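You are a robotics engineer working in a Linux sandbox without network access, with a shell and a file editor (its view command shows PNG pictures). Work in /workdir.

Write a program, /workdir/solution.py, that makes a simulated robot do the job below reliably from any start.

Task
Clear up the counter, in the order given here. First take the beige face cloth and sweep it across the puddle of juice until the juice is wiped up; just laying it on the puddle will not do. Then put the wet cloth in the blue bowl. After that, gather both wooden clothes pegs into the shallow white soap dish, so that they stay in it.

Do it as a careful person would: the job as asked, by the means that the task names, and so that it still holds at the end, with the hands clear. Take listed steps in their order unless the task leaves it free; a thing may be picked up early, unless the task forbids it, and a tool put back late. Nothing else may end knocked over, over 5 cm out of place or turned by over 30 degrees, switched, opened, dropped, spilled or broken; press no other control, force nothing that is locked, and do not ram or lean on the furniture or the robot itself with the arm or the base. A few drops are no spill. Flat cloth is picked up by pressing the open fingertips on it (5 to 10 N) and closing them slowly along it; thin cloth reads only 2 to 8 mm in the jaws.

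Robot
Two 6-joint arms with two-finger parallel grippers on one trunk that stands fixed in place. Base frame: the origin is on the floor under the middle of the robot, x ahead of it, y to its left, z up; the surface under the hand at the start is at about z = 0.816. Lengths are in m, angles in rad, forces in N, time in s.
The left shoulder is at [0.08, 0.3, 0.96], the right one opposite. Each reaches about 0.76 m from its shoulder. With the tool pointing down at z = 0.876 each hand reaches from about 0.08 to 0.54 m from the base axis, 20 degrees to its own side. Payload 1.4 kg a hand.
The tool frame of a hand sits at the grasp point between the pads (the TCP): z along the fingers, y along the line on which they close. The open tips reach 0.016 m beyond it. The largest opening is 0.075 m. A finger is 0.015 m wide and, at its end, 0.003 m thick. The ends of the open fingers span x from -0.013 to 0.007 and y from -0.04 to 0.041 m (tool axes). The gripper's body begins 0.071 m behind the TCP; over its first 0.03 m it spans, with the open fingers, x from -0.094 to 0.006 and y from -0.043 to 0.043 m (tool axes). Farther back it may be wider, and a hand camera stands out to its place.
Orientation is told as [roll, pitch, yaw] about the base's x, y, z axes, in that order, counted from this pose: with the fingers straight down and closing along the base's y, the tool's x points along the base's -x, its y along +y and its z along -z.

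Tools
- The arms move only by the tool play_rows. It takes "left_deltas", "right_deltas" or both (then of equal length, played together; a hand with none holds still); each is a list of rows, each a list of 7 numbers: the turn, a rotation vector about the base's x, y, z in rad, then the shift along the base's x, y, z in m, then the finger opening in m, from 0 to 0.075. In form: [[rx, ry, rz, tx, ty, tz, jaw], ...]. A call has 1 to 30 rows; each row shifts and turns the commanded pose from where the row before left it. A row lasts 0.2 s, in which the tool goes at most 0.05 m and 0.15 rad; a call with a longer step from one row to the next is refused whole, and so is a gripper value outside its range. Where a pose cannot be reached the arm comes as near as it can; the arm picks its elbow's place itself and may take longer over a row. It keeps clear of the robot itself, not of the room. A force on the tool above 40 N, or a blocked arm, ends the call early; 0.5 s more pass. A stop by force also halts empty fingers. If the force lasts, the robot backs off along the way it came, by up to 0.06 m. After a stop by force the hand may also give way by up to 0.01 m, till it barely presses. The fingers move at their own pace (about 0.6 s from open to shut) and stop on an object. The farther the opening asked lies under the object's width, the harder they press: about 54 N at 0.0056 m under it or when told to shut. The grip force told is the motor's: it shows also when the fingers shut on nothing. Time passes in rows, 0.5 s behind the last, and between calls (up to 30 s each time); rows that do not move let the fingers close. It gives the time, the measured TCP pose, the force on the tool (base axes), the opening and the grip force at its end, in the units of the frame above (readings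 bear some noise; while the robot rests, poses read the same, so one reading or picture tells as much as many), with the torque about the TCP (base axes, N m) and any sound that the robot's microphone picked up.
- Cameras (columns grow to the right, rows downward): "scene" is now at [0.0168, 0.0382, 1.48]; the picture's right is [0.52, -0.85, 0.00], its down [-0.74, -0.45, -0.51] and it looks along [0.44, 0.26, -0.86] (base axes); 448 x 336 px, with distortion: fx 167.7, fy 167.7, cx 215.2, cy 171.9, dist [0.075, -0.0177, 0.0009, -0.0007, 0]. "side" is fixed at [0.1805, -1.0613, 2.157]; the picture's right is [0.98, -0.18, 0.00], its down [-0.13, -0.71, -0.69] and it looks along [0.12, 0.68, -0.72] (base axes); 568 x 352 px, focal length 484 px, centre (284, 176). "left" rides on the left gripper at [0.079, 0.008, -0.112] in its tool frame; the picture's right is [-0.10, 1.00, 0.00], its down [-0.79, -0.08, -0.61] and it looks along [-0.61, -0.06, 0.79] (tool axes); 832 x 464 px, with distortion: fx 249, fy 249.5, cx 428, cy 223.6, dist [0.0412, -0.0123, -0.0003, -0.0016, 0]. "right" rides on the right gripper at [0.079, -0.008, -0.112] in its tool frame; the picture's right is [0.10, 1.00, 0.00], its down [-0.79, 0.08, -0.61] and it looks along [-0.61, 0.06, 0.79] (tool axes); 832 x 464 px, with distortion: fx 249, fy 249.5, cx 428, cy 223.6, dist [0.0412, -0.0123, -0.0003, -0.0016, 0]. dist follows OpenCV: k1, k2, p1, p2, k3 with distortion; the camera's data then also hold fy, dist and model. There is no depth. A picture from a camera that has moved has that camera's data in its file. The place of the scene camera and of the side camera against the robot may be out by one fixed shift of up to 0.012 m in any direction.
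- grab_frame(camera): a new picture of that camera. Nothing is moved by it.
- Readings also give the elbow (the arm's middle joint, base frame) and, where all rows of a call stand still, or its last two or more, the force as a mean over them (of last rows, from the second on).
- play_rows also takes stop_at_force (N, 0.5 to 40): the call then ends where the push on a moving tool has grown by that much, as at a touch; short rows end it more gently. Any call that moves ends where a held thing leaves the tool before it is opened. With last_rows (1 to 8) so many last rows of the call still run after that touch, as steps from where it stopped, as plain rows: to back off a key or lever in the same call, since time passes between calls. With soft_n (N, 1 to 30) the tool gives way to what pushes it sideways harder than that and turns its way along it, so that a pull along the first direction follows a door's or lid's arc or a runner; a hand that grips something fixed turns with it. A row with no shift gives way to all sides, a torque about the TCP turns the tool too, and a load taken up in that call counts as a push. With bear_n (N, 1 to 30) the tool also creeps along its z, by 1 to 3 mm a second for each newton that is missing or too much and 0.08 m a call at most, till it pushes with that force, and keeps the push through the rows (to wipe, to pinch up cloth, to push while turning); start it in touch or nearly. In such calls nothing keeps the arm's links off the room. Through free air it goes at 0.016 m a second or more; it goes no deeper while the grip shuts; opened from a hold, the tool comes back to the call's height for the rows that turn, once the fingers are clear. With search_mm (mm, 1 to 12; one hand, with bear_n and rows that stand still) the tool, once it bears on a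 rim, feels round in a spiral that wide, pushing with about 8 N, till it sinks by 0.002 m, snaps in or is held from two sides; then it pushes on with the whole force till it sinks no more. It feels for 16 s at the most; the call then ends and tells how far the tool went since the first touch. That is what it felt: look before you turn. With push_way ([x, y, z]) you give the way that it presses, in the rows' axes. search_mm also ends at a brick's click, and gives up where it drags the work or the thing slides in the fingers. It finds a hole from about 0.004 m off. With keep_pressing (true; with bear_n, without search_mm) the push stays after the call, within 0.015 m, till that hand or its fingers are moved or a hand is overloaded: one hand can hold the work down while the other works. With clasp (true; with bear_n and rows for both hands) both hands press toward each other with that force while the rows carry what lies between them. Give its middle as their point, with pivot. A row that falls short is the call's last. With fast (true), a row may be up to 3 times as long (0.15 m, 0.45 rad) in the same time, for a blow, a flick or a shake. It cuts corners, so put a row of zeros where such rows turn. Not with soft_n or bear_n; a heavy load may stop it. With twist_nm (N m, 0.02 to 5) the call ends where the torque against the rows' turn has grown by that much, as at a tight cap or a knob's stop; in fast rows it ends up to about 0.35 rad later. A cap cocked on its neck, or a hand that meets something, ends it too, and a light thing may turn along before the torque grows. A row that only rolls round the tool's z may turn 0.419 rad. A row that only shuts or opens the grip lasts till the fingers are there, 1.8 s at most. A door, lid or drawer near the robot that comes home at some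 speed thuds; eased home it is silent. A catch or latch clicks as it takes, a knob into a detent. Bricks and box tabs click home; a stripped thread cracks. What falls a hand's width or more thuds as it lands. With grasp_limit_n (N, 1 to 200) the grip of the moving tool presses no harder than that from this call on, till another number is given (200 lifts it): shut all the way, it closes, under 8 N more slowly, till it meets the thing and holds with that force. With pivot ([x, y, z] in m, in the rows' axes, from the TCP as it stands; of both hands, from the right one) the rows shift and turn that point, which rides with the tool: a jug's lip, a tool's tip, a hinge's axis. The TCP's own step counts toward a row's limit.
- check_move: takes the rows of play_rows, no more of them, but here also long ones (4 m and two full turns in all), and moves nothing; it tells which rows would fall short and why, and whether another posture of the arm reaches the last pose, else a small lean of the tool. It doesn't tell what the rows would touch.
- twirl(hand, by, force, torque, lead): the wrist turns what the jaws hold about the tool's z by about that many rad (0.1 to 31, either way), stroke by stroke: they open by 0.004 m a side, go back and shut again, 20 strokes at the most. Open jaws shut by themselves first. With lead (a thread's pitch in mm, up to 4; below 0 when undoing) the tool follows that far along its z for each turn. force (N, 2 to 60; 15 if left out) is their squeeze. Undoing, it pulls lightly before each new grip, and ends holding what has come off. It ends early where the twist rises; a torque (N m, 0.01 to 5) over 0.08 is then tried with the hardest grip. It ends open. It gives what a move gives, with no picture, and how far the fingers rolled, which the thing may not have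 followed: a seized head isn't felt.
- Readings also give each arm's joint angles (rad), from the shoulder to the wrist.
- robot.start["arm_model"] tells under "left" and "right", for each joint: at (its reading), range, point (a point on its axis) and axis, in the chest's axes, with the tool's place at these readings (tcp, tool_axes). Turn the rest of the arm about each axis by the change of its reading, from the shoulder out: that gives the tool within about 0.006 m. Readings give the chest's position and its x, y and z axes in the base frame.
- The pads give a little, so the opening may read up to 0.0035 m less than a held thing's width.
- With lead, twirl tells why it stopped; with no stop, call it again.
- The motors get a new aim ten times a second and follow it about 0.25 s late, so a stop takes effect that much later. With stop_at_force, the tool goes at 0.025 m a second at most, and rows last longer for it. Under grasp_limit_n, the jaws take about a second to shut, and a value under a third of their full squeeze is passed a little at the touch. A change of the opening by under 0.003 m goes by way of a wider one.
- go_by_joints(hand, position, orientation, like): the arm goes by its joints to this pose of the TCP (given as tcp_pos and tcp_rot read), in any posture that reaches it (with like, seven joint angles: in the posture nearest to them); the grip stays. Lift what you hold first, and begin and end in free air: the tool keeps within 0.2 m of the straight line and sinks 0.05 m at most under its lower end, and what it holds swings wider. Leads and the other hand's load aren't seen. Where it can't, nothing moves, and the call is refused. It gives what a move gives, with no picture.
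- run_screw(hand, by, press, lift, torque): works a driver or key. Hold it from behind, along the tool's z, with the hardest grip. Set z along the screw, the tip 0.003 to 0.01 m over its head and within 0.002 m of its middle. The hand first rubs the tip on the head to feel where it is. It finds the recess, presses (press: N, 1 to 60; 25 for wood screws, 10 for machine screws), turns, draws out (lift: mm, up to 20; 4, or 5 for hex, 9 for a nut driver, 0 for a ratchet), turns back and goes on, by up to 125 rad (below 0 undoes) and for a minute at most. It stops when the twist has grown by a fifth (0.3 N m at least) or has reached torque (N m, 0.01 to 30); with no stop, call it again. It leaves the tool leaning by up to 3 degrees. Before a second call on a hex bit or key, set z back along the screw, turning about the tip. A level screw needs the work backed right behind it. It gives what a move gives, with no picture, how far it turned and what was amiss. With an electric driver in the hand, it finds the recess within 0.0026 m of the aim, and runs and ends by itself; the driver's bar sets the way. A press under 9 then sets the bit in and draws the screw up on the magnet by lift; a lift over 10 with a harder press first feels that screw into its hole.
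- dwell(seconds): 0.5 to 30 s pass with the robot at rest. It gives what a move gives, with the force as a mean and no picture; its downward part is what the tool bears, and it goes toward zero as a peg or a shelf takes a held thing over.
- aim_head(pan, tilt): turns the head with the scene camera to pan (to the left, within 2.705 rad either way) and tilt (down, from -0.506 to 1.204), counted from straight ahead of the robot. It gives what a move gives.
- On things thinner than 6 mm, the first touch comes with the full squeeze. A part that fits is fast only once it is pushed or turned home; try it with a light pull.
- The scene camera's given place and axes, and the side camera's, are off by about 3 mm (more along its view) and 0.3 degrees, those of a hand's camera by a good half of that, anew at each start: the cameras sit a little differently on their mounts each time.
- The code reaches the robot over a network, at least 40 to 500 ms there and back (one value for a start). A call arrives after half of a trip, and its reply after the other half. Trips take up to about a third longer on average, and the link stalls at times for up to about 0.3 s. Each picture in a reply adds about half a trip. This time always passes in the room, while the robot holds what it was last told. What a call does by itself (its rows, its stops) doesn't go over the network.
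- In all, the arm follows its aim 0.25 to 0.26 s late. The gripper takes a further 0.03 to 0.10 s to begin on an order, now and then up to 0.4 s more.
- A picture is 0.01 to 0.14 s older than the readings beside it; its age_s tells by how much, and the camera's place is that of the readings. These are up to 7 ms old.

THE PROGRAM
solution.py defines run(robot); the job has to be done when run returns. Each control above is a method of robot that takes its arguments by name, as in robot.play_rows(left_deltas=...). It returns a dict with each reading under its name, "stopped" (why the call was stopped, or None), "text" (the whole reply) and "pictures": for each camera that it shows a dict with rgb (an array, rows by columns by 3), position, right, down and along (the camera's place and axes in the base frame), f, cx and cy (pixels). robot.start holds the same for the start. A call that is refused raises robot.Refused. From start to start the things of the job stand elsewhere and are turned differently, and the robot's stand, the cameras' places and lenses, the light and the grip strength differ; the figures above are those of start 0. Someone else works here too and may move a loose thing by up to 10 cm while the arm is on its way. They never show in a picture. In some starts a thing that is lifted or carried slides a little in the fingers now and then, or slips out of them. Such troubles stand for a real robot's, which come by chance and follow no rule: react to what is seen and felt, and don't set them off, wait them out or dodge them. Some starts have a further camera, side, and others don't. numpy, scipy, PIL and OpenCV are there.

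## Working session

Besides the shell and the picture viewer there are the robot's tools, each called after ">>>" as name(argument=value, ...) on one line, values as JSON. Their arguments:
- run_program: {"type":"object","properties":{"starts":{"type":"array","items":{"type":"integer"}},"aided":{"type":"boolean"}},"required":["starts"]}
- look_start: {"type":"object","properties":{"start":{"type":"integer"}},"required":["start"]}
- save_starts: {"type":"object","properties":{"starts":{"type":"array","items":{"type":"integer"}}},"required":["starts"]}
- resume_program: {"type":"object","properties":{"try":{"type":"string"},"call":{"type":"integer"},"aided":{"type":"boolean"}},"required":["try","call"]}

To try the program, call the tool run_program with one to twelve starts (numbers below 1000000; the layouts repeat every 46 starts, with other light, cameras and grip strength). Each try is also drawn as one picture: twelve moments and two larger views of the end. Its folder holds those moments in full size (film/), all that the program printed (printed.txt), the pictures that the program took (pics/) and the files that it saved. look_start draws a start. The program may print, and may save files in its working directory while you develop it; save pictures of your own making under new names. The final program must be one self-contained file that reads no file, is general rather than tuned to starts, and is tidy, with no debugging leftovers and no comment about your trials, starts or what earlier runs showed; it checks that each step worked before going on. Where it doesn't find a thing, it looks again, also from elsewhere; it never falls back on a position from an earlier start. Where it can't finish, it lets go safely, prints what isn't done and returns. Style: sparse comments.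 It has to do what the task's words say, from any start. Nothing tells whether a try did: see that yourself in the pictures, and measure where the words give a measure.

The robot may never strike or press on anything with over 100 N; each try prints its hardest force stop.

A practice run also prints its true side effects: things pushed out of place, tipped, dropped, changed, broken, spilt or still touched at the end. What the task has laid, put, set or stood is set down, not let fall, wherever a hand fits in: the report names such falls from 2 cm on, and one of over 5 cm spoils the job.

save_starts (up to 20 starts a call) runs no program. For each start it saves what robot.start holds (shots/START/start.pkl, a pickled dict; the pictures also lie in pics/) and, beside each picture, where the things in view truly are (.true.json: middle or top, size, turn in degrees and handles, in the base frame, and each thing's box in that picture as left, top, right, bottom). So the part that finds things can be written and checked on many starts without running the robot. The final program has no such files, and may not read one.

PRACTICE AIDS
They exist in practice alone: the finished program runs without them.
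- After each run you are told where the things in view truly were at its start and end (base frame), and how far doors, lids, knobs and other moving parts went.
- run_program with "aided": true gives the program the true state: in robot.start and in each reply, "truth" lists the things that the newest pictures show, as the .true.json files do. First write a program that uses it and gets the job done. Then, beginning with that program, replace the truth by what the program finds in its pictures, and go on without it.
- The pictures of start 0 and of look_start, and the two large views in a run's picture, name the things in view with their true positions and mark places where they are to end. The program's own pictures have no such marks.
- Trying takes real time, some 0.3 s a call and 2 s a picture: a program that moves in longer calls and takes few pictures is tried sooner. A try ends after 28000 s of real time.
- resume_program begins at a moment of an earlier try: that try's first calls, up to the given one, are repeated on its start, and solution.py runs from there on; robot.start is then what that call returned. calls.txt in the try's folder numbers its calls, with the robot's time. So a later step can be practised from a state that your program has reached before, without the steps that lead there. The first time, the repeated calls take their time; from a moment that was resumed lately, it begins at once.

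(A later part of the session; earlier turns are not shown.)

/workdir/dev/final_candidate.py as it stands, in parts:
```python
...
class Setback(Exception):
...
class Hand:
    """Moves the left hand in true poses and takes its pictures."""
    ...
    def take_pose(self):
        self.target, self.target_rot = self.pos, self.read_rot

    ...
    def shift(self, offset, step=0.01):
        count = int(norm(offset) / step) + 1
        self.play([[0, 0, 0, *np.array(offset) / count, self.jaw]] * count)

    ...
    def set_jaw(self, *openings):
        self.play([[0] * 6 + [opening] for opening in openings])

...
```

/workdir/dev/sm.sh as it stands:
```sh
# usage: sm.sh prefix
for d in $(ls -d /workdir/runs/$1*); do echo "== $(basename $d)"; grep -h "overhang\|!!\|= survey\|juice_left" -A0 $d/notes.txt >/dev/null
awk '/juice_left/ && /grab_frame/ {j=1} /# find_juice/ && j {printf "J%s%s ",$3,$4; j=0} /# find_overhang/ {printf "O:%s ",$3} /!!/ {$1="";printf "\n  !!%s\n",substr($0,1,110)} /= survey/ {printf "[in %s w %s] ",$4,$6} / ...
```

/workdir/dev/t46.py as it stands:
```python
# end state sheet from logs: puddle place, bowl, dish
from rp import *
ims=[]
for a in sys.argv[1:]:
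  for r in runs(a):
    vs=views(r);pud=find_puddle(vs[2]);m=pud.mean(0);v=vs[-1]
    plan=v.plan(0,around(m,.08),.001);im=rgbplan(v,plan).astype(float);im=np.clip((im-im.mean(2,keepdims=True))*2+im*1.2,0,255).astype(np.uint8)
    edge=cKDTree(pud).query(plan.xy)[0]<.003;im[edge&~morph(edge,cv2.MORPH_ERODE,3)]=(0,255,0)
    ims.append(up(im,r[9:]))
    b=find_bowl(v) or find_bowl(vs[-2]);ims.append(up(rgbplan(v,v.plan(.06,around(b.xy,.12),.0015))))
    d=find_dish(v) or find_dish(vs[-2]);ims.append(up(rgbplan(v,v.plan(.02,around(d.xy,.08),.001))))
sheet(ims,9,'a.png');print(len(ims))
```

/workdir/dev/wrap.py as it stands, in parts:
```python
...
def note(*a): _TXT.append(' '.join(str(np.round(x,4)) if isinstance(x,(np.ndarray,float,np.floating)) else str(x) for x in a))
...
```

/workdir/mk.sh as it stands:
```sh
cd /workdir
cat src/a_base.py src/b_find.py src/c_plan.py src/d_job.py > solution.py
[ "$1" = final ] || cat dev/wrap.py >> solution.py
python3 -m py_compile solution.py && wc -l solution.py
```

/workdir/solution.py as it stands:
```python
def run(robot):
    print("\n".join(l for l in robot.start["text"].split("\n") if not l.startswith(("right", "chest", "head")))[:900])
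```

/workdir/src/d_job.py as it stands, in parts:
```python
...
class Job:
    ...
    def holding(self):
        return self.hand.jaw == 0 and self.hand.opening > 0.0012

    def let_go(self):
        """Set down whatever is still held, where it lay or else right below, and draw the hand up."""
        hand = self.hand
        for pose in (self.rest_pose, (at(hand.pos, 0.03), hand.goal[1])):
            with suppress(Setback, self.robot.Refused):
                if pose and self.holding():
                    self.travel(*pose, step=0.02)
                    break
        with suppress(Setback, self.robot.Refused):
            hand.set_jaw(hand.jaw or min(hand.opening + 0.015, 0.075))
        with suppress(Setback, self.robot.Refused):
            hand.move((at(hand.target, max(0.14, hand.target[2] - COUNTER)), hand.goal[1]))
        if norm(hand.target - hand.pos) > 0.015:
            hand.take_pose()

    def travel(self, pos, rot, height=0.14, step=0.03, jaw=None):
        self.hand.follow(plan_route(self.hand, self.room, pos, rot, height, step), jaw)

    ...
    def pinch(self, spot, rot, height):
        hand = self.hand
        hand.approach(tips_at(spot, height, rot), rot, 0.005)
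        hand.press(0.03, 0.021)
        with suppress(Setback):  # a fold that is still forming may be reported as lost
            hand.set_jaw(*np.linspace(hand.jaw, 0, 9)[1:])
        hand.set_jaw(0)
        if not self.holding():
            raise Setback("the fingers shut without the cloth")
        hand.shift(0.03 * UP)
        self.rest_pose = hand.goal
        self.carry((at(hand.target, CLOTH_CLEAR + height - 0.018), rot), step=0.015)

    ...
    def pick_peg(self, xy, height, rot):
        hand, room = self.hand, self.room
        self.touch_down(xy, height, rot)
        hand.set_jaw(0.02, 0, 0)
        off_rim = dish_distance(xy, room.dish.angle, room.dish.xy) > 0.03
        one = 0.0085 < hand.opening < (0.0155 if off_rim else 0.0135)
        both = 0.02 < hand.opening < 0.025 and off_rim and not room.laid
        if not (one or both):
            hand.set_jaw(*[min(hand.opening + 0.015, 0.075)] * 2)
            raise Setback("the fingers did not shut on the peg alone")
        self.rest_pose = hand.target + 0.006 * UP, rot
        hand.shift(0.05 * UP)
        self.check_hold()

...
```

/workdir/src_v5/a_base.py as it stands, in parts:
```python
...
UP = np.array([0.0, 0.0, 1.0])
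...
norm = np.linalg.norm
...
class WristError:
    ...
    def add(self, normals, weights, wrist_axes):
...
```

```bash
cd /workdir; python3 - <<'E'
p='src/d_job.py';s=open(p).read()
def rep(a,b):
    global s
    assert s.count(a)==1,a
    s=s.replace(a,b)
rep("""                if pose and self.holding():
                    self.travel(*pose, step=0.02)
                    break
""","""                if pose and self.holding() and norm(pose[0] - hand.pos) > 0.02:
                    self.travel(*pose, step=0.02)
                break
""")
rep("""    def let_go(self):
""","""    def shut(self, openings, spare):
        \"\"\"Close the fingers fully, even after a stop, and note where the load can be set back down.\"\"\"
        pos, rot = self.hand.goal
        self.rest_pose = pos + spare * UP, rot
        with suppress(Setback):  # a fold that is still forming may be reported as lost
            self.hand.set_jaw(*openings)
        self.hand.set_jaw(0)

    def let_go(self):
""")
rep("""        with suppress(Setback):  # a fold that is still forming may be reported as lost
            hand.set_jaw(*np.linspace(hand.jaw, 0, 9)[1:])
        hand.set_jaw(0)
""","""        self.shut(np.linspace(hand.jaw, 0, 9)[1:], 0.03)
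""")
rep("""        hand.shift(0.03 * UP)
        self.rest_pose = hand.goal
""","""        hand.shift(0.03 * UP)
""")
rep("""        hand.set_jaw(0.02, 0, 0)
""","""        self.shut((0.02, 0), 0.006)
""")
rep("""            hand.set_jaw(*[min(hand.opening + 0.015, 0.075)] * 2)
            raise Setback("the fingers did not shut on the peg alone")
        self.rest_pose = hand.target + 0.006 * UP, rot
""","""            hand.set_jaw(*[min(hand.opening + 0.015, 0.075)] * 2)
            raise Setback("the fingers did not shut on the peg alone")
""")
open(p,'w').write(s)
E
sed -n 28,58p src/d_job.py; sh mk.sh; cat >> solution.py <<'E'

_fired=set()
_sj=Hand.set_jaw
def _hook(s,*o):
    _sj(s,*o)
    st=[x.name for x in _tb.extract_stack()]
    if 'pick_peg' in st and 'shut' in st:
        key=len(o)
        if key not in _fired and (key==2 or 'armed' in _fired):
            _fired.add(key);s.take_pose();note('   staged stop',key);raise Setback('staged stop while shutting')
        if key==1: _fired.add('armed')
Hand.set_jaw=_hook
E
```

```text
                print(f"Setback: {trouble}")
                self.setbacks += 1
                self.let_go()

    def holding(self):
        return self.hand.jaw == 0 and self.hand.opening > 0.0012

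    def shut(self, openings, spare):
        """Close the fingers fully, even after a stop, and note where the load can be set back down."""
        pos, rot = self.hand.goal
        self.rest_pose = pos + spare * UP, rot
        with suppress(Setback):  # a fold that is still forming may be reported as lost
            self.hand.set_jaw(*openings)
        self.hand.set_jaw(0)

    def let_go(self):
        """Set down whatever is still held, where it lay or else right below, and draw the hand up."""
        hand = self.hand
        for pose in (self.rest_pose, (at(hand.pos, 0.03), hand.goal[1])):
            with suppress(Setback, self.robot.Refused):
                if pose and self.holding() and norm(pose[0] - hand.pos) > 0.02:
                    self.travel(*pose, step=0.02)
                break
        with suppress(Setback, self.robot.Refused):
            hand.set_jaw(hand.jaw or min(hand.opening + 0.015, 0.075))
        with suppress(Setback, self.robot.Refused):
            hand.move((at(hand.target, max(0.14, hand.target[2] - COUNTER)), hand.goal[1]))
        if norm(hand.target - hand.pos) > 0.015:
            hand.take_pose()

    def travel(self, pos, rot, height=0.14, step=0.03, jaw=None):
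1288 solution.py
```

>>> run_program(starts=[1091,1089], aided=true)

```text
start 1091: the program ran to its end; ended at 218 s after 87 calls; force stops 0; side effects: none; picture: runs/036_start1091/film.png
truly, at the start (base frame, m): face cloth middle [0.715, 0.328, 0.82]; small plastic bowl middle [0.52, 0.05, 0.852], turned -90.0 degrees; clothes peg middle [0.364, 0.348, 0.821], turned -61.0 degrees; soap dish middle [0.509, 0.39, 0.828], turned 2.0 degrees; clothes peg middle [0.4, 0.065, 0.821], turned 70.0 degrees; top towel drawer middle [0.543, 0.244, 0.657], slid to 0.0 (shut 0.0, open 0.4); nail brush middle [0.68, 0.13, 0.833], turned -5.0 degrees; sponge middle [0.68, 0.02, 0.832]; left cupboard door middle [0.359, -0.241, 0.443], turned to 0.0 degrees (shut 0.0, open 95.0)
truly, at the end (base frame, m): face cloth middle [0.508, 0.029, 0.857]; small plastic bowl middle [0.52, 0.05, 0.852], turned -90.0 degrees; clothes peg middle [0.509, 0.422, 0.829], turned 1.0 degrees; soap dish middle [0.508, 0.398, 0.828], turned 1.0 degrees; clothes peg middle [0.514, 0.391, 0.83], turned 178.0 degrees; nail brush middle [0.68, 0.13, 0.833], turned -5.0 degrees; sponge middle [0.68, 0.02, 0.832]; left cupboard door middle [0.359, -0.241, 0.443], turned to 0.0 degrees (shut 0.0, open 95.0)
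truly, parts that move: top towel drawer slides from 0 (shut) to 400 (open) mm: 0 at the start, 0 to 0 on the way, 0 at the end; left cupboard door turns from 0 (shut) to 95 (open) degrees: 0 at the start, 0 to 0 on the way, 0 at the end; shower gel bottle flip lid turns from 0 (shut) to 150 (open) degrees: -0 at the start, -0 to -0 on the way, -0 at the end; conditioner bottle flip lid turns from 0 (shut) to 150 (open) degrees: -0 at the start, -0 to -0 on the way, -0 at the end; cream cleaner flip lid turns from 0 (shut) to 150 (open) degrees: -0 at the start, -0 to -0 on the way, -0 at the end; second towel drawer slides from 0 (shut) to 400 (open) mm: 0 at the start, 0 to 0 on the way, 0 at the end
[call 61] Setback: staged stop while shutting

start 1089: the program ran to its end; ended at 235 s after 91 calls; force stops 0; side effects: none; picture: runs/036_start1089/film.png
truly, at the start (base frame, m): face cloth middle [0.765, 0.378, 0.82]; small plastic bowl middle [0.509, 0.035, 0.852], turned -3.0 degrees; clothes peg middle [0.387, 0.355, 0.821], turned 95.0 degrees; soap dish middle [0.573, 0.427, 0.828], turned 106.0 degrees; clothes peg middle [0.498, 0.157, 0.821], turned 162.0 degrees; top towel drawer middle [0.593, 0.294, 0.657], slid to 0.0 (shut 0.0, open 0.4); nail brush middle [0.73, 0.18, 0.833], turned -5.0 degrees; sponge middle [0.73, 0.07, 0.832]
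truly, at the end (base frame, m): face cloth middle [0.509, 0.032, 0.849]; small plastic bowl middle [0.509, 0.035, 0.852], turned -3.0 degrees; clothes peg middle [0.566, 0.426, 0.83], turned 93.0 degrees; soap dish middle [0.573, 0.427, 0.828], turned 105.0 degrees; clothes peg middle [0.6, 0.43, 0.829], turned -78.0 degrees; nail brush middle [0.73, 0.18, 0.833], turned -5.0 degrees; sponge middle [0.73, 0.07, 0.832]
truly, parts that move: top towel drawer slides from 0 (shut) to 400 (open) mm: 0 at the start, 0 to 0 on the way, 0 at the end; shower gel bottle flip lid turns from 0 (shut) to 150 (open) degrees: -0 at the start, -0 to -0 on the way, -0 at the end; conditioner bottle flip lid turns from 0 (shut) to 150 (open) degrees: -0 at the start, -0 to -0 on the way, -0 at the end; cream cleaner flip lid turns from 0 (shut) to 150 (open) degrees: -0 at the start, -0 to -0 on the way, -0 at the end; second towel drawer slides from 0 (shut) to 400 (open) mm: 0 at the start, 0 to 0 on the way, 0 at the end; spray bottle trigger turns from 0 (shut) to 20 (open) degrees: -0 at the start, -0 to -0 on the way, -0 at the end
[call 61] Setback: staged stop while shutting
```

```bash
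cd /workdir; for r in runs/036_*; do echo $r; grep -A5 "staged stop [12]" $r/notes.txt | cut -c1-150; done
```

```text
runs/036_start1089
   staged stop 2
42 118.7 shut/_hook/set_jaw/play [0.3885, 0.3553, 0.833] [-1.  2. 93.] F [-0.5, 1.2, 8.1] jaw 0.0111 49.6 
43 120.4 move_peg/pick_peg/shift/play [0.3833, 0.353, 0.8633] [ 1.  2. 94.] F [0.0, 0.9, -2.5] jaw 0.0111 49.5 
44 124.8 lay_peg/travel/follow/play [0.5585, 0.426, 0.8922] [-9.  1. 93.] F [-12.7, -5.6, -2.2] jaw 0.0111 49.6 
45 grab_frame {'camera': 'left'} work/move_peg/lay_peg/look
   # find_dish [0.576, 0.432, 1.885, 0.714]
--
   staged stop 1
   !! Setback: staged stop while shutting
62 169.3 let_go/_hook/set_jaw/play [0.4957, 0.1589, 0.8369] [-18. -10. -13.] F [1.4, -0.4, 6.2] jaw 0.0261 0.1 
63 171.7 let_go/move/follow/play [0.4925, 0.1606, 0.939] [-18.  -8. -13.] F [1.4, 0.3, -1.7] jaw 0.0262 0.1 
64 174.2 look_from/travel/follow/play [0.3215, 0.2202, 1.0421] [ -1. -11.  -1.] F [-1.3, 1.8, -0.8] jaw 0.0262 0.0 
65 175.1 look_from/_hook/set_jaw/play [0.3208, 0.2202, 1.042] [ -1. -11.  -0.] F [2.5, 0.5, 2.0] jaw 0.0 36.5 
runs/036_start1091
   staged stop 2
42 112.9 shut/_hook/set_jaw/play [0.402, 0.0713, 0.8329] [  15.   -2. -108.] F [-0.7, -0.1, 5.5] jaw 0.0109 58.0 
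43 114.7 move_peg/pick_peg/shift/play [0.3965, 0.0756, 0.8643] [  13.   -1. -108.] F [-2.2, 2.7, -2.4] jaw 0.0109 58.0 
44 122.6 lay_peg/travel/follow/play [0.5024, 0.3775, 0.8949] [14. -4.  2.] F [-8.2, -1.7, -1.6] jaw 0.0109 58.1 
45 grab_frame {'camera': 'left'} work/move_peg/lay_peg/look
   # find_dish [0.508, 0.396, 0.07, 0.715]
--
   staged stop 1
   !! Setback: staged stop while shutting
62 161.1 let_go/_hook/set_jaw/play [0.371, 0.3554, 0.8315] [ -1. -11. -58.] F [-2.3, 0.6, 5.1] jaw 0.0261 0.1 
63 163.7 let_go/move/follow/play [0.3621, 0.3524, 0.9409] [ -4. -10. -58.] F [-1.5, -0.3, -2.9] jaw 0.0262 0.1 
64 167.9 look_from/travel/follow/play [0.3227, 0.218, 1.0418] [ -2. -11.   2.] F [-1.7, 2.0, -3.2] jaw 0.0262 0.1 
65 168.9 look_from/_hook/set_jaw/play [0.3226, 0.2182, 1.0434] [ -2. -11.   2.] F [-0.7, 0.5, -1.7] jaw 0.0 42.6 
```

```bash
cd /workdir; cat > dev/chaos.py <<'E'

class _Chaos:
    def __init__(s,r):
        s._r=r;s.start=r.start;s.Refused=r.Refused;s.n=0
        s.rng=np.random.default_rng(int(abs(sum(r.start['left_joint angles'])+sum(r.start['left_wrist_force']))*1e4))
        s.at={int(s.rng.integers(5,16)),int(s.rng.integers(20,45)),int(s.rng.integers(50,75))}
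    def __getattr__(s,n): return getattr(s._r,n)
    def play_rows(s,left_deltas):
        s.n+=1
        if s.n not in s.at: return s._r.play_rows(left_deltas=left_deltas)
        r=dict(s._r.play_rows(left_deltas=left_deltas[:int(s.rng.integers(1,len(left_deltas)+1))]))
        r['stopped']='staged in '+'/'.join([x.name for x in _tb.extract_stack()[:-3] if x.filename.endswith('solution.py') or x.filename=='<string>'][3:6])
        return r
_run2=run
def run(robot): _run2(_Chaos(robot))
E
sh mk.sh; cat dev/chaos.py >> solution.py
```

```text
1288 solution.py
```

>>> run_program(starts=[1048,1050,1053,1055,1057,1061,1063,1067,1070,1073,1083,1091], aided=true)

```text
start 1048: the program ran to its end; ended at 270 s after 110 calls; force stops 0; side effects: none; picture: runs/037_start1048/film.png
truly, at the start (base frame, m): face cloth middle [0.765, 0.328, 0.82]; small plastic bowl middle [0.543, 0.017, 0.852], turned -167.0 degrees; clothes peg middle [0.428, 0.322, 0.821], turned -174.0 degrees; soap dish middle [0.475, 0.463, 0.828], turned -31.0 degrees; clothes peg middle [0.439, 0.195, 0.821], turned 66.0 degrees; top towel drawer middle [0.593, 0.244, 0.657], slid to 0.0 (shut 0.0, open 0.4); nail brush middle [0.73, 0.13, 0.833], turned -5.0 degrees; sponge middle [0.73, 0.02, 0.832]; left cupboard door middle [0.409, -0.241, 0.443], turned to 0.0 degrees (shut 0.0, open 95.0)
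truly, at the end (base frame, m): face cloth middle [0.542, 0.02, 0.848]; small plastic bowl middle [0.543, 0.017, 0.852], turned -167.0 degrees; clothes peg middle [0.483, 0.485, 0.83], turned 158.0 degrees; soap dish middle [0.475, 0.463, 0.828], turned -31.0 degrees; clothes peg middle [0.474, 0.453, 0.83], turned -20.0 degrees; nail brush middle [0.73, 0.13, 0.833], turned -5.0 degrees; left cupboard door middle [0.409, -0.241, 0.443], turned to 0.0 degrees (shut 0.0, open 95.0)
truly, parts that move: top towel drawer slides from 0 (shut) to 400 (open) mm: 0 at the start, 0 to 0 on the way, 0 at the end; left cupboard door turns from 0 (shut) to 95 (open) degrees: 0 at the start, 0 to 0 on the way, 0 at the end; shower gel bottle flip lid turns from 0 (shut) to 150 (open) degrees: -0 at the start, -0 to -0 on the way, -0 at the end; conditioner bottle flip lid turns from 0 (shut) to 150 (open) degrees: -0 at the start, -0 to -0 on the way, -0 at the end; cream cleaner flip lid turns from 0 (shut) to 150 (open) degrees: -0 at the start, -0 to -0 on the way, -0 at the end; second towel drawer slides from 0 (shut) to 400 (open) mm: 0 at the start, 0 to 0 on the way, 0 at the end
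[call 10] Setback: a move was cut short (staged in work/use_cloth/pinch_on_counter)
[call 67] Setback: a move was cut short (staged in work/move_peg/pick_peg)

start 1050: the program ran to its end; ended at 458 s after 165 calls; force stops 0; side effects: none; picture: runs/037_start1050/film.png
truly, at the start (base frame, m): face cloth middle [0.715, 0.278, 0.82]; small plastic bowl middle [0.488, -0.117, 0.852], turned -94.0 degrees; clothes peg middle [0.394, 0.277, 0.821], turned 134.0 degrees; soap dish middle [0.473, 0.416, 0.828], turned 88.0 degrees; clothes peg middle [0.412, 0.07, 0.821], turned 44.0 degrees; top towel drawer middle [0.543, 0.194, 0.657], slid to 0.0 (shut 0.0, open 0.4); nail brush middle [0.68, 0.08, 0.833], turned -5.0 degrees; sponge middle [0.68, -0.03, 0.832]; left cupboard door middle [0.359, -0.291, 0.443], turned to 0.0 degrees (shut 0.0, open 95.0)
truly, at the end (base frame, m): face cloth middle [0.48, -0.107, 0.849]; small plastic bowl middle [0.484, -0.113, 0.852], turned -92.0 degrees; clothes peg middle [0.488, 0.414, 0.83], turned -104.0 degrees; soap dish middle [0.473, 0.416, 0.828], turned 88.0 degrees; clothes peg middle [0.46, 0.416, 0.83], turned 75.0 degrees; sponge middle [0.68, -0.03, 0.832]; nail brush middle [0.68, 0.08, 0.833], turned -5.0 degrees; left cupboard door middle [0.359, -0.291, 0.443], turned to 0.0 degrees (shut 0.0, open 95.0); top towel drawer middle [0.543, 0.194, 0.657], slid to 0.0 (shut 0.0, open 0.4)
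truly, parts that move: top towel drawer slides from 0 (shut) to 400 (open) mm: 0 at the start, 0 to 0 on the way, 0 at the end; left cupboard door turns from 0 (shut) to 95 (open) degrees: 0 at the start, 0 to 0 on the way, 0 at the end; shower gel bottle flip lid turns from 0 (shut) to 150 (open) degrees: -0 at the start, -0 to -0 on the way, -0 at the end; conditioner bottle flip lid turns from 0 (shut) to 150 (open) degrees: -0 at the start, -0 to -0 on the way, -0 at the end; cream cleaner flip lid turns from 0 (shut) to 150 (open) degrees: -0 at the start, -0 to -0 on the way, -0 at the end; second towel drawer slides from 0 (shut) to 400 (open) mm: 0 at the start, 0 to 0 on the way, 0 at the end; spray bottle trigger turns from 0 (shut) to 20 (open) degrees: -0 at the start, -0 to -0 on the way, -0 at the end; soap pump slides from 0 (shut) to 15 (open) mm: -0 at the start, -0 to -0 on the way, -0 at the end
[call 16] Setback: a move was cut short (staged in work/use_cloth/pinch_on_counter)
[call 37] Setback: a move was cut short (staged in work/use_cloth/wipe)
[call 92] Setback: a move was cut short (staged in work/_c/survey)

start 1053: the program ran to its end; ended at 288 s after 117 calls; force stops 0; side effects: none; picture: runs/037_start1053/film.png
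truly, at the start (base frame, m): face cloth middle [0.765, 0.328, 0.82]; small plastic bowl middle [0.502, 0.013, 0.852], turned 99.0 degrees; clothes peg middle [0.557, 0.327, 0.821], turned 157.0 degrees; soap dish middle [0.425, 0.37, 0.828], turned 84.0 degrees; clothes peg middle [0.421, 0.201, 0.821], turned -161.0 degrees; top towel drawer middle [0.593, 0.244, 0.657], slid to 0.0 (shut 0.0, open 0.4); nail brush middle [0.73, 0.13, 0.833], turned -5.0 degrees; sponge middle [0.73, 0.02, 0.832]; left cupboard door middle [0.409, -0.241, 0.443], turned to 0.0 degrees (shut 0.0, open 95.0)
truly, at the end (base frame, m): face cloth middle [0.502, 0.02, 0.85]; small plastic bowl middle [0.502, 0.013, 0.852], turned 99.0 degrees; clothes peg middle [0.416, 0.374, 0.83], turned -109.0 degrees; soap dish middle [0.426, 0.37, 0.828], turned 84.0 degrees; clothes peg middle [0.444, 0.364, 0.83], turned -109.0 degrees; nail brush middle [0.73, 0.13, 0.833], turned -5.0 degrees; left cupboard door middle [0.409, -0.241, 0.443], turned to 0.0 degrees (shut 0.0, open 95.0)
truly, parts that move: top towel drawer slides from 0 (shut) to 400 (open) mm: 0 at the start, 0 to 0 on the way, 0 at the end; left cupboard door turns from 0 (shut) to 95 (open) degrees: 0 at the start, 0 to 0 on the way, 0 at the end; shower gel bottle flip lid turns from 0 (shut) to 150 (open) degrees: -0 at the start, -0 to -0 on the way, -0 at the end; conditioner bottle flip lid turns from 0 (shut) to 150 (open) degrees: -0 at the start, -0 to -0 on the way, -0 at the end; cream cleaner flip lid turns from 0 (shut) to 150 (open) degrees: -0 at the start, -0 to -0 on the way, -0 at the end; second towel drawer slides from 0 (shut) to 400 (open) mm: 0 at the start, 0 to 0 on the way, 0 at the end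; spray bottle trigger turns from 0 (shut) to 20 (open) degrees: -0 at the start, -0 to -0 on the way, -0 at the end
[call 11] Setback: a move was cut short (staged in work/use_cloth/pinch_on_counter)
[call 31] Setback: a move was cut short (staged in work/use_cloth/wipe)
[call 92] Setback: a move was cut short (staged in work/move_peg/travel)

start 1055: the program ran to its end; ended at 327 s after 121 calls; force stops 0; side effects: none; picture: runs/037_start1055/film.png
truly, at the start (base frame, m): face cloth middle [0.715, 0.328, 0.82]; small plastic bowl middle [0.484, 0.074, 0.852], turned -93.0 degrees; clothes peg middle [0.383, 0.29, 0.821], turned -98.0 degrees; soap dish middle [0.455, 0.456, 0.828], turned -92.0 degrees; clothes peg middle [0.383, 0.22, 0.821], turned -3.0 degrees; top towel drawer middle [0.543, 0.244, 0.657], slid to 0.0 (shut 0.0, open 0.4); nail brush middle [0.68, 0.13, 0.833], turned -5.0 degrees; sponge middle [0.68, 0.02, 0.832]; left cupboard door middle [0.359, -0.241, 0.443], turned to 0.0 degrees (shut 0.0, open 95.0)
truly, at the end (base frame, m): face cloth middle [0.472, 0.074, 0.848]; small plastic bowl middle [0.484, 0.074, 0.852], turned -92.0 degrees; clothes peg middle [0.47, 0.455, 0.83], turned -93.0 degrees; soap dish middle [0.455, 0.456, 0.828], turned -92.0 degrees; clothes peg middle [0.439, 0.453, 0.83], turned 80.0 degrees; nail brush middle [0.68, 0.13, 0.833], turned -5.0 degrees; sponge middle [0.68, 0.02, 0.832]; left cupboard door middle [0.359, -0.241, 0.443], turned to 0.0 degrees (shut 0.0, open 95.0)
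truly, parts that move: top towel drawer slides from 0 (shut) to 400 (open) mm: 0 at the start, 0 to 0 on the way, 0 at the end; left cupboard door turns from 0 (shut) to 95 (open) degrees: 0 at the start, 0 to 0 on the way, 0 at the end; shower gel bottle flip lid turns from 0 (shut) to 150 (open) degrees: -0 at the start, -0 to -0 on the way, -0 at the end; conditioner bottle flip lid turns from 0 (shut) to 150 (open) degrees: -0 at the start, -0 to -0 on the way, -0 at the end; cream cleaner flip lid turns from 0 (shut) to 150 (open) degrees: -0 at the start, -0 to -0 on the way, -0 at the end; second towel drawer slides from 0 (shut) to 400 (open) mm: 0 at the start, 0 to 0 on the way, 0 at the end; spray bottle trigger turns from 0 (shut) to 20 (open) degrees: -0 at the start, -0 to -0 on the way, -0 at the end
[call 12] Setback: a move was cut short (staged in work/use_cloth/pinch_on_counter)
[call 40] Setback: a move was cut short (staged in work/use_cloth/wipe)
[call 95] Setback: a move was cut short (staged in work/move_peg/pick_peg)

start 1057: the program ran to its end; ended at 334 s after 116 calls; force stops 0; side effects: none; picture: runs/037_start1057/film.png
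truly, at the start (base frame, m): face cloth middle [0.765, 0.378, 0.82]; small plastic bowl middle [0.523, 0.072, 0.852], turned 146.0 degrees; clothes peg middle [0.438, 0.312, 0.821], turned 164.0 degrees; soap dish middle [0.434, 0.46, 0.828], turned 152.0 degrees; clothes peg middle [0.403, 0.241, 0.821], turned 140.0 degrees; top towel drawer middle [0.593, 0.294, 0.657], slid to 0.0 (shut 0.0, open 0.4); nail brush middle [0.73, 0.18, 0.833], turned -5.0 degrees; sponge middle [0.73, 0.07, 0.832]
truly, at the end (base frame, m): face cloth middle [0.527, 0.084, 0.848]; small plastic bowl middle [0.523, 0.072, 0.852], turned 146.0 degrees; clothes peg middle [0.434, 0.449, 0.83], turned 168.0 degrees; soap dish middle [0.434, 0.462, 0.828], turned 152.0 degrees; clothes peg middle [0.437, 0.48, 0.83], turned 167.0 degrees; nail brush middle [0.73, 0.18, 0.833], turned -5.0 degrees; sponge middle [0.73, 0.07, 0.832]
truly, parts that move: top towel drawer slides from 0 (shut) to 400 (open) mm: 0 at the start, 0 to 0 on the way, 0 at the end; shower gel bottle flip lid turns from 0 (shut) to 150 (open) degrees: -0 at the start, -0 to -0 on the way, -0 at the end; conditioner bottle flip lid turns from 0 (shut) to 150 (open) degrees: -0 at the start, -0 to -0 on the way, -0 at the end; cream cleaner flip lid turns from 0 (shut) to 150 (open) degrees: -0 at the start, -0 to -0 on the way, -0 at the end; second towel drawer slides from 0 (shut) to 400 (open) mm: 0 at the start, 0 to 0 on the way, 0 at the end
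[call 12] Setback: a move was cut short (staged in work/use_cloth/pinch_on_counter)
[call 38] Setback: a move was cut short (staged in work/use_cloth/wipe)
[call 91] Setback: a move was cut short (staged in work/_c/survey)

start 1061: the program ran to its end; ended at 344 s after 124 calls; force stops 0; side effects: none; picture: runs/037_start1061/film.png
truly, at the start (base frame, m): face cloth middle [0.765, 0.278, 0.82]; small plastic bowl middle [0.564, -0.082, 0.852], turned -84.0 degrees; clothes peg middle [0.411, 0.193, 0.821], turned -115.0 degrees; soap dish middle [0.481, 0.396, 0.828], turned 115.0 degrees; clothes peg middle [0.43, -0.006, 0.821], turned 116.0 degrees; top towel drawer middle [0.593, 0.194, 0.657], slid to 0.0 (shut 0.0, open 0.4); nail brush middle [0.73, 0.08, 0.833], turned -5.0 degrees; sponge middle [0.73, -0.03, 0.832]; left cupboard door middle [0.409, -0.291, 0.443], turned to 0.0 degrees (shut 0.0, open 95.0)
truly, at the end (base frame, m): face cloth middle [0.562, -0.084, 0.848]; small plastic bowl middle [0.564, -0.082, 0.852], turned -84.0 degrees; clothes peg middle [0.476, 0.394, 0.83], turned 133.0 degrees; soap dish middle [0.482, 0.395, 0.828], turned 116.0 degrees; clothes peg middle [0.503, 0.407, 0.829], turned -64.0 degrees; sponge middle [0.73, -0.03, 0.832]; nail brush middle [0.73, 0.08, 0.833], turned -5.0 degrees; left cupboard door middle [0.409, -0.291, 0.443], turned to 0.0 degrees (shut 0.0, open 95.0)
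truly, parts that move: top towel drawer slides from 0 (shut) to 400 (open) mm: 0 at the start, 0 to 0 on the way, 0 at the end; left cupboard door turns from 0 (shut) to 95 (open) degrees: 0 at the start, 0 to 0 on the way, 0 at the end; shower gel bottle flip lid turns from 0 (shut) to 150 (open) degrees: -0 at the start, -0 to -0 on the way, -0 at the end; second towel drawer slides from 0 (shut) to 400 (open) mm: 0 at the start, 0 to 0 on the way, 0 at the end; conditioner bottle flip lid turns from 0 (shut) to 150 (open) degrees: -0 at the start, -0 to -0 on the way, -0 at the end; cream cleaner flip lid turns from 0 (shut) to 150 (open) degrees: -0 at the start, -0 to -0 on the way, -0 at the end
[call 19] Setback: a move was cut short (staged in work/use_cloth/pinch_on_counter)
[call 31] Setback: a move was cut short (staged in work/use_cloth/pinch_on_counter)
[call 97] Setback: a move was cut short (staged in work/move_peg/pick_peg)

start 1063: the program ran to its end; ended at 272 s after 120 calls; force stops 0; side effects: none; picture: runs/037_start1063/film.png
truly, at the start (base frame, m): face cloth middle [0.715, 0.278, 0.82]; small plastic bowl middle [0.425, -0.043, 0.852], turned 91.0 degrees; clothes peg middle [0.406, 0.226, 0.821], turned 31.0 degrees; soap dish middle [0.469, 0.325, 0.828], turned 9.0 degrees; clothes peg middle [0.424, 0.131, 0.821], turned 5.0 degrees; top towel drawer middle [0.543, 0.194, 0.657], slid to 0.0 (shut 0.0, open 0.4); nail brush middle [0.68, 0.08, 0.833], turned -5.0 degrees; sponge middle [0.68, -0.03, 0.832]; left cupboard door middle [0.359, -0.291, 0.443], turned to 0.0 degrees (shut 0.0, open 95.0)
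truly, at the end (base frame, m): face cloth middle [0.408, -0.025, 0.855]; small plastic bowl middle [0.425, -0.043, 0.852], turned 91.0 degrees; clothes peg middle [0.463, 0.351, 0.829], turned 7.0 degrees; soap dish middle [0.468, 0.326, 0.828], turned 9.0 degrees; clothes peg middle [0.467, 0.316, 0.83], turned 4.0 degrees; sponge middle [0.68, -0.03, 0.832]; nail brush middle [0.68, 0.08, 0.833], turned -5.0 degrees; left cupboard door middle [0.359, -0.291, 0.443], turned to 0.0 degrees (shut 0.0, open 95.0); top towel drawer middle [0.543, 0.194, 0.657], slid to 0.0 (shut 0.0, open 0.4)
truly, parts that move: top towel drawer slides from 0 (shut) to 400 (open) mm: 0 at the start, 0 to 0 on the way, 0 at the end; left cupboard door turns from 0 (shut) to 95 (open) degrees: 0 at the start, 0 to 0 on the way, 0 at the end; shower gel bottle flip lid turns from 0 (shut) to 150 (open) degrees: -0 at the start, -0 to -0 on the way, -0 at the end; conditioner bottle flip lid turns from 0 (shut) to 150 (open) degrees: -0 at the start, -0 to -0 on the way, -0 at the end; second towel drawer slides from 0 (shut) to 400 (open) mm: 0 at the start, 0 to 0 on the way, 0 at the end; cream cleaner flip lid turns from 0 (shut) to 150 (open) degrees: -0 at the start, -0 to -0 on the way, -0 at the end; spray bottle trigger turns from 0 (shut) to 20 (open) degrees: -0 at the start, -0 to -0 on the way, -0 at the end
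[call 29] Setback: a move was cut short (staged in work/use_cloth/stow)
[call 74] Setback: a move was cut short (staged in work/move_peg/lay_peg)

start 1067: the program ran to its end; ended at 390 s after 144 calls; force stops 0; side effects: none; picture: runs/037_start1067/film.png
truly, at the start (base frame, m): face cloth middle [0.715, 0.378, 0.82]; small plastic bowl middle [0.468, -0.014, 0.852], turned 165.0 degrees; clothes peg middle [0.478, 0.369, 0.821], turned 9.0 degrees; soap dish middle [0.5, 0.486, 0.828], turned -94.0 degrees; clothes peg middle [0.397, 0.269, 0.821], turned 55.0 degrees; top towel drawer middle [0.543, 0.294, 0.657], slid to 0.0 (shut 0.0, open 0.4); nail brush middle [0.68, 0.18, 0.833], turned -5.0 degrees; sponge middle [0.68, 0.07, 0.832]
truly, at the end (base frame, m): face cloth middle [0.453, -0.013, 0.851]; small plastic bowl middle [0.468, -0.014, 0.852], turned 165.0 degrees; clothes peg middle [0.496, 0.491, 0.83], turned 84.0 degrees; soap dish middle [0.504, 0.485, 0.828], turned -94.0 degrees; clothes peg middle [0.528, 0.48, 0.829], turned 84.0 degrees; nail brush middle [0.68, 0.18, 0.833], turned -5.0 degrees; sponge middle [0.68, 0.07, 0.832]
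truly, parts that move: top towel drawer slides from 0 (shut) to 400 (open) mm: 0 at the start, 0 to 0 on the way, 0 at the end; shower gel bottle flip lid turns from 0 (shut) to 150 (open) degrees: -0 at the start, -0 to -0 on the way, -0 at the end; conditioner bottle flip lid turns from 0 (shut) to 150 (open) degrees: -0 at the start, -0 to -0 on the way, -0 at the end; cream cleaner flip lid turns from 0 (shut) to 150 (open) degrees: -0 at the start, -0 to -0 on the way, -0 at the end; second towel drawer slides from 0 (shut) to 400 (open) mm: 0 at the start, 0 to 0 on the way, 0 at the end; spray bottle trigger turns from 0 (shut) to 20 (open) degrees: -0 at the start, -0 to -0 on the way, -0 at the end
[call 12] Setback: a move was cut short (staged in work/use_cloth/pinch_on_counter)
[call 39] Setback: a move was cut short (staged in work/use_cloth/wipe)
[call 51] Setback: the cloth is not seen where it was
[call 92] Setback: a move was cut short (staged in work/move_peg/lay_peg)

start 1070: the program ran to its end; ended at 269 s after 109 calls; force stops 0; side effects: none; picture: runs/037_start1070/film.png
truly, at the start (base frame, m): face cloth middle [0.715, 0.378, 0.82]; small plastic bowl middle [0.452, 0.013, 0.852], turned -71.0 degrees; clothes peg middle [0.379, 0.379, 0.821], turned 21.0 degrees; soap dish middle [0.455, 0.513, 0.828], turned 73.0 degrees; clothes peg middle [0.452, 0.168, 0.821], turned -53.0 degrees; top towel drawer middle [0.543, 0.294, 0.657], slid to 0.0 (shut 0.0, open 0.4); nail brush middle [0.68, 0.18, 0.833], turned -5.0 degrees; sponge middle [0.68, 0.07, 0.832]
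truly, at the end (base frame, m): face cloth middle [0.453, 0.006, 0.85]; small plastic bowl middle [0.452, 0.013, 0.852], turned -71.0 degrees; clothes peg middle [0.436, 0.518, 0.83], turned 62.0 degrees; soap dish middle [0.454, 0.514, 0.828], turned 73.0 degrees; clothes peg middle [0.464, 0.502, 0.83], turned 57.0 degrees; nail brush middle [0.68, 0.18, 0.833], turned -5.0 degrees; sponge middle [0.68, 0.07, 0.832]
truly, parts that move: top towel drawer slides from 0 (shut) to 400 (open) mm: 0 at the start, 0 to 0 on the way, 0 at the end; shower gel bottle flip lid turns from 0 (shut) to 150 (open) degrees: -0 at the start, -0 to -0 on the way, -0 at the end; conditioner bottle flip lid turns from 0 (shut) to 150 (open) degrees: -0 at the start, -0 to -0 on the way, -0 at the end; cream cleaner flip lid turns from 0 (shut) to 150 (open) degrees: -0 at the start, -0 to -0 on the way, -0 at the end; second towel drawer slides from 0 (shut) to 400 (open) mm: 0 at the start, 0 to 0 on the way, 0 at the end; spray bottle trigger turns from 0 (shut) to 20 (open) degrees: -0 at the start, -0 to -0 on the way, -0 at the end
[call 8] Setback: a move was cut short (staged in work/use_cloth/pinch_on_counter)
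[call 52] Setback: a move was cut short (staged in work/_c/survey)
[call 84] Setback: a move was cut short (staged in work/move_peg/pick_peg)

start 1073: the program ran to its end; ended at 355 s after 121 calls; force stops 0; side effects: none; picture: runs/037_start1073/film.png
truly, at the start (base frame, m): face cloth middle [0.715, 0.278, 0.82]; small plastic bowl middle [0.475, -0.107, 0.852], turned -40.0 degrees; clothes peg middle [0.396, 0.281, 0.821], turned -171.0 degrees; soap dish middle [0.427, 0.414, 0.828], turned 34.0 degrees; clothes peg middle [0.34, 0.139, 0.821], turned -76.0 degrees; top towel drawer middle [0.543, 0.194, 0.657], slid to 0.0 (shut 0.0, open 0.4); nail brush middle [0.68, 0.08, 0.833], turned -5.0 degrees; sponge middle [0.68, -0.03, 0.832]; left cupboard door middle [0.359, -0.291, 0.443], turned to 0.0 degrees (shut 0.0, open 95.0)
truly, at the end (base frame, m): face cloth middle [0.475, -0.105, 0.848]; small plastic bowl middle [0.475, -0.107, 0.852], turned -39.0 degrees; clothes peg middle [0.428, 0.404, 0.83], turned -169.0 degrees; soap dish middle [0.427, 0.414, 0.828], turned 34.0 degrees; clothes peg middle [0.427, 0.429, 0.83], turned 11.0 degrees; sponge middle [0.68, -0.03, 0.832]; nail brush middle [0.68, 0.08, 0.833], turned -5.0 degrees; top towel drawer middle [0.543, 0.194, 0.657], slid to 0.0 (shut 0.0, open 0.4); left cupboard door middle [0.359, -0.291, 0.443], turned to 0.0 degrees (shut 0.0, open 95.0)
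truly, parts that move: top towel drawer slides from 0 (shut) to 400 (open) mm: 0 at the start, 0 to 0 on the way, 0 at the end; left cupboard door turns from 0 (shut) to 95 (open) degrees: 0 at the start, 0 to 0 on the way, 0 at the end; shower gel bottle flip lid turns from 0 (shut) to 150 (open) degrees: -0 at the start, -0 to -0 on the way, -0 at the end; conditioner bottle flip lid turns from 0 (shut) to 150 (open) degrees: -0 at the start, -0 to -0 on the way, -0 at the end; cream cleaner flip lid turns from 0 (shut) to 150 (open) degrees: -0 at the start, -0 to -0 on the way, -0 at the end; second towel drawer slides from 0 (shut) to 400 (open) mm: 0 at the start, 0 to 0 on the way, 0 at the end; spray bottle trigger turns from 0 (shut) to 20 (open) degrees: -0 at the start, -0 to -0 on the way, -0 at the end
[call 14] Setback: a move was cut short (staged in work/use_cloth/pinch_on_counter)
[call 59] Setback: a move was cut short (staged in work/move_peg/pick_peg)
[call 74] Setback: a move was cut short (staged in work/move_peg/lay_peg)

start 1083: the program ran to its end; ended at 319 s after 128 calls; force stops 0; side effects: none; picture: runs/037_start1083/film.png
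truly, at the start (base frame, m): face cloth middle [0.715, 0.328, 0.82]; small plastic bowl middle [0.44, 0.02, 0.852], turned 89.0 degrees; clothes peg middle [0.434, 0.305, 0.821], turned 1.0 degrees; soap dish middle [0.495, 0.429, 0.828], turned -19.0 degrees; clothes peg middle [0.381, 0.201, 0.821], turned -38.0 degrees; top towel drawer middle [0.543, 0.244, 0.657], slid to 0.0 (shut 0.0, open 0.4); nail brush middle [0.68, 0.13, 0.833], turned -5.0 degrees; sponge middle [0.68, 0.02, 0.832]; left cupboard door middle [0.359, -0.241, 0.443], turned to 0.0 degrees (shut 0.0, open 95.0)
truly, at the end (base frame, m): face cloth middle [0.447, 0.03, 0.849]; small plastic bowl middle [0.44, 0.02, 0.852], turned 89.0 degrees; clothes peg middle [0.498, 0.423, 0.83], turned -1.0 degrees; soap dish middle [0.496, 0.431, 0.828], turned -18.0 degrees; clothes peg middle [0.488, 0.456, 0.83], turned -2.0 degrees; nail brush middle [0.68, 0.13, 0.833], turned -5.0 degrees; sponge middle [0.68, 0.02, 0.832]; left cupboard door middle [0.359, -0.241, 0.443], turned to 0.0 degrees (shut 0.0, open 95.0)
truly, parts that move: top towel drawer slides from 0 (shut) to 400 (open) mm: 0 at the start, 0 to 0 on the way, 0 at the end; left cupboard door turns from 0 (shut) to 95 (open) degrees: 0 at the start, 0 to 0 on the way, 0 at the end; shower gel bottle flip lid turns from 0 (shut) to 150 (open) degrees: -0 at the start, -0 to -0 on the way, -0 at the end; conditioner bottle flip lid turns from 0 (shut) to 150 (open) degrees: -0 at the start, -0 to -0 on the way, -0 at the end; cream cleaner flip lid turns from 0 (shut) to 150 (open) degrees: -0 at the start, -0 to -0 on the way, -0 at the end; second towel drawer slides from 0 (shut) to 400 (open) mm: 0 at the start,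 0 to 0 on the way, 0 at the end
[call 8] Setback: a move was cut short (staged in work/use_cloth/pinch_on_counter)
[call 52] Setback: a move was cut short (staged in work/move_peg/pick_peg)
[call 95] Setback: a move was cut short (staged in work/move_peg/lay_peg)

start 1091: the program ran to its end; ended at 304 s after 122 calls; force stops 0; side effects: none; picture: runs/037_start1091/film.png
truly, at the start (base frame, m): face cloth middle [0.715, 0.328, 0.82]; small plastic bowl middle [0.52, 0.05, 0.852], turned -90.0 degrees; clothes peg middle [0.364, 0.348, 0.821], turned -61.0 degrees; soap dish middle [0.509, 0.39, 0.828], turned 2.0 degrees; clothes peg middle [0.4, 0.065, 0.821], turned 70.0 degrees; top towel drawer middle [0.543, 0.244, 0.657], slid to 0.0 (shut 0.0, open 0.4); nail brush middle [0.68, 0.13, 0.833], turned -5.0 degrees; sponge middle [0.68, 0.02, 0.832]; left cupboard door middle [0.359, -0.241, 0.443], turned to 0.0 degrees (shut 0.0, open 95.0)
truly, at the end (base frame, m): face cloth middle [0.494, 0.049, 0.863]; small plastic bowl middle [0.52, 0.05, 0.852], turned -90.0 degrees; clothes peg middle [0.507, 0.384, 0.83], turned -7.0 degrees; soap dish middle [0.509, 0.39, 0.828], turned 2.0 degrees; clothes peg middle [0.514, 0.416, 0.831], turned 176.0 degrees; nail brush middle [0.68, 0.13, 0.833], turned -5.0 degrees; sponge middle [0.68, 0.02, 0.832]; left cupboard door middle [0.359, -0.241, 0.443], turned to 0.0 degrees (shut 0.0, open 95.0)
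truly, parts that move: top towel drawer slides from 0 (shut) to 400 (open) mm: 0 at the start, 0 to 0 on the way, 0 at the end; left cupboard door turns from 0 (shut) to 95 (open) degrees: 0 at the start, 0 to 0 on the way, 0 at the end; shower gel bottle flip lid turns from 0 (shut) to 150 (open) degrees: -0 at the start, -0 to -0 on the way, -0 at the end; conditioner bottle flip lid turns from 0 (shut) to 150 (open) degrees: -0 at the start, -0 to -0 on the way, -0 at the end; cream cleaner flip lid turns from 0 (shut) to 150 (open) degrees: -0 at the start, -0 to -0 on the way, -0 at the end; second towel drawer slides from 0 (shut) to 400 (open) mm: 0 at the start, 0 to 0 on the way, 0 at the end; spray bottle trigger turns from 0 (shut) to 20 (open) degrees: -0 at the start, -0 to -0 on the way, -0 at the end
[call 16] Setback: a move was cut short (staged in work/use_cloth/wipe)
[call 30] Setback: a move was cut short (staged in work/use_cloth/pinch_on_counter)
[call 74] Setback: a move was cut short (staged in work/_c/survey)
```

```bash
cd /workdir; sh mk.sh final; sh dev/sm.sh 037 | grep -v '^$' | cut -c1-200 | paste -sd' ' | sed 's/== /\n/g; s/\[in 1.0 w True\]/ok/g; s/!! Setback: a move was cut short (staged in work/!/g; s/  */ /g' | cut -c1-330; cd dev; OMP_NUM_THREADS=1 timeout 550 python3 t46.py 037
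```

```text
1249 solution.py

037_start1048 [in 0 w False] !/use_cloth/pinch_on_counter) [in 0 w False] P J(8,1.0) J(0,1.0) O:None ok !/move_peg/pick_peg) ok ok ok 
037_start1050 [in 0 w False] P !/use_cloth/pinch_on_counter) [in 0 w False] P !/use_cloth/wipe) [in 0 w False] P J(14,0.47) J(0,0.48) J(0,0.85) O:[-0.937, O:None !/_c/survey) [in 1.0 w False] P J(0,0.59) J(0,1.0) O:None ok ok ok 
037_start1053 [in 0 w False] !/use_cloth/pinch_on_counter) [in 0 w False] P !/use_cloth/wipe) [in 0 w False] P J(0,1.0) O:None ok ok !/move_peg/travel) ok ok 
037_start1055 [in 0 w False] !/use_cloth/pinch_on_counter) [in 0 w False] P J(96,1.0) !/use_cloth/wipe) [in 0 w True] P J(0,1.0) O:None ok ok !/move_peg/pick_peg) ok ok 
037_start1057 [in 0 w False] !/use_cloth/pinch_on_counter) [in 0 w False] P J(142,1.0) !/use_cloth/wipe) [in 0 w False] P J(0,1.0) O:None ok !/_c/survey) ok ok 
037_start1061 [in 0 w False] !/use_cloth/pinch_on_counter) [in 0 w False] !/use_cloth/pinch_on_counter) [in 0 w False] P J(0,1.0) O:None ok ok !/move_peg/pick_peg) ok ok 
037_start1063 [in 0 w False] P J(0,0.99) !/use_cloth/stow) [in 0 w True] P J(0,0.98) O:None ok !/move_peg/lay_peg) ok ok ok 
037_start1067 [in 0 w False] !/use_cloth/pinch_on_counter) [in 0 w False] P !/use_cloth/wipe) [in 0 w True] !! Setback: the cloth is not seen where it was [in 0 w True] P J(0,1.0) O:None ok !/move_peg/lay_peg) ok ok ok 
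037_start1070 [in 0 w False] !/use_cloth/pinch_on_counter) [in 0 w False] P J(13,1.0) J(0,1.0) O:None !/_c/survey) ok ok !/move_peg/pick_peg) ok ok 
037_start1073 [in 0 w False] P !/use_cloth/pinch_on_counter) [in 0 w False] P J(0,1.0) O:None ok !/move_peg/pick_peg) ok !/move_peg/lay_peg) ok ok ok 
037_start1083 [in 0 w False] !/use_cloth/pinch_on_counter) [in 0 w False] P J(0,1.0) O:None ok !/move_peg/pick_peg) ok ok !/move_peg/lay_peg) ok ok 
037_start1091 [in 0 w False] P !/use_cloth/wipe) [in 0 w False] !/use_cloth/pinch_on_counter) [in 0 w False] P J(88,1.0) J(0,1.0) O:None !/_c/survey) ok ok ok 
36
```

View /workdir/dev/a.png

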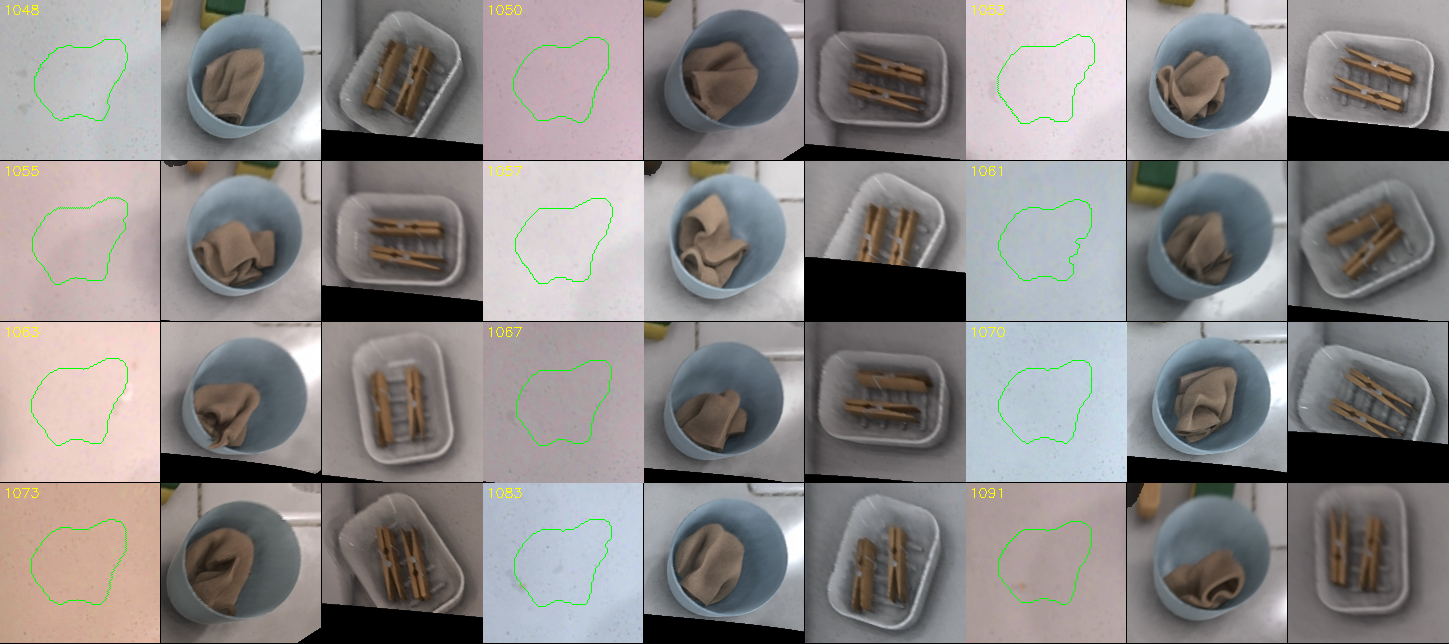

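```bash
cd /workdir; awk 'length>120' solution.py; grep -n "open(\|pickle\|truth\|note(\|staged\|_Chaos" solution.py; tail -12 solution.py; cp solution.py dev/final_candidate.py; md5sum solution.py
```

```text
        hand.shift(0.05 * UP)


def run(robot):
    job = Job(robot)
    job.work(job.use_cloth, job.cloth_done, 7)
    if job.strokes and job.in_bowl > 0.5:
        job.work(job.move_peg, job.pegs_done, 12)
    for done, failing in ((job.wiped, "the juice is not wiped up"), (job.stowed(), "the cloth is not in the bowl"),
                          (job.pegs_done(), "the pegs are not both in the dish")):
        if not done:
            print(f"Not done: {failing}")
39c4fe02c8a8135670d841bb6786775c  solution.py
```

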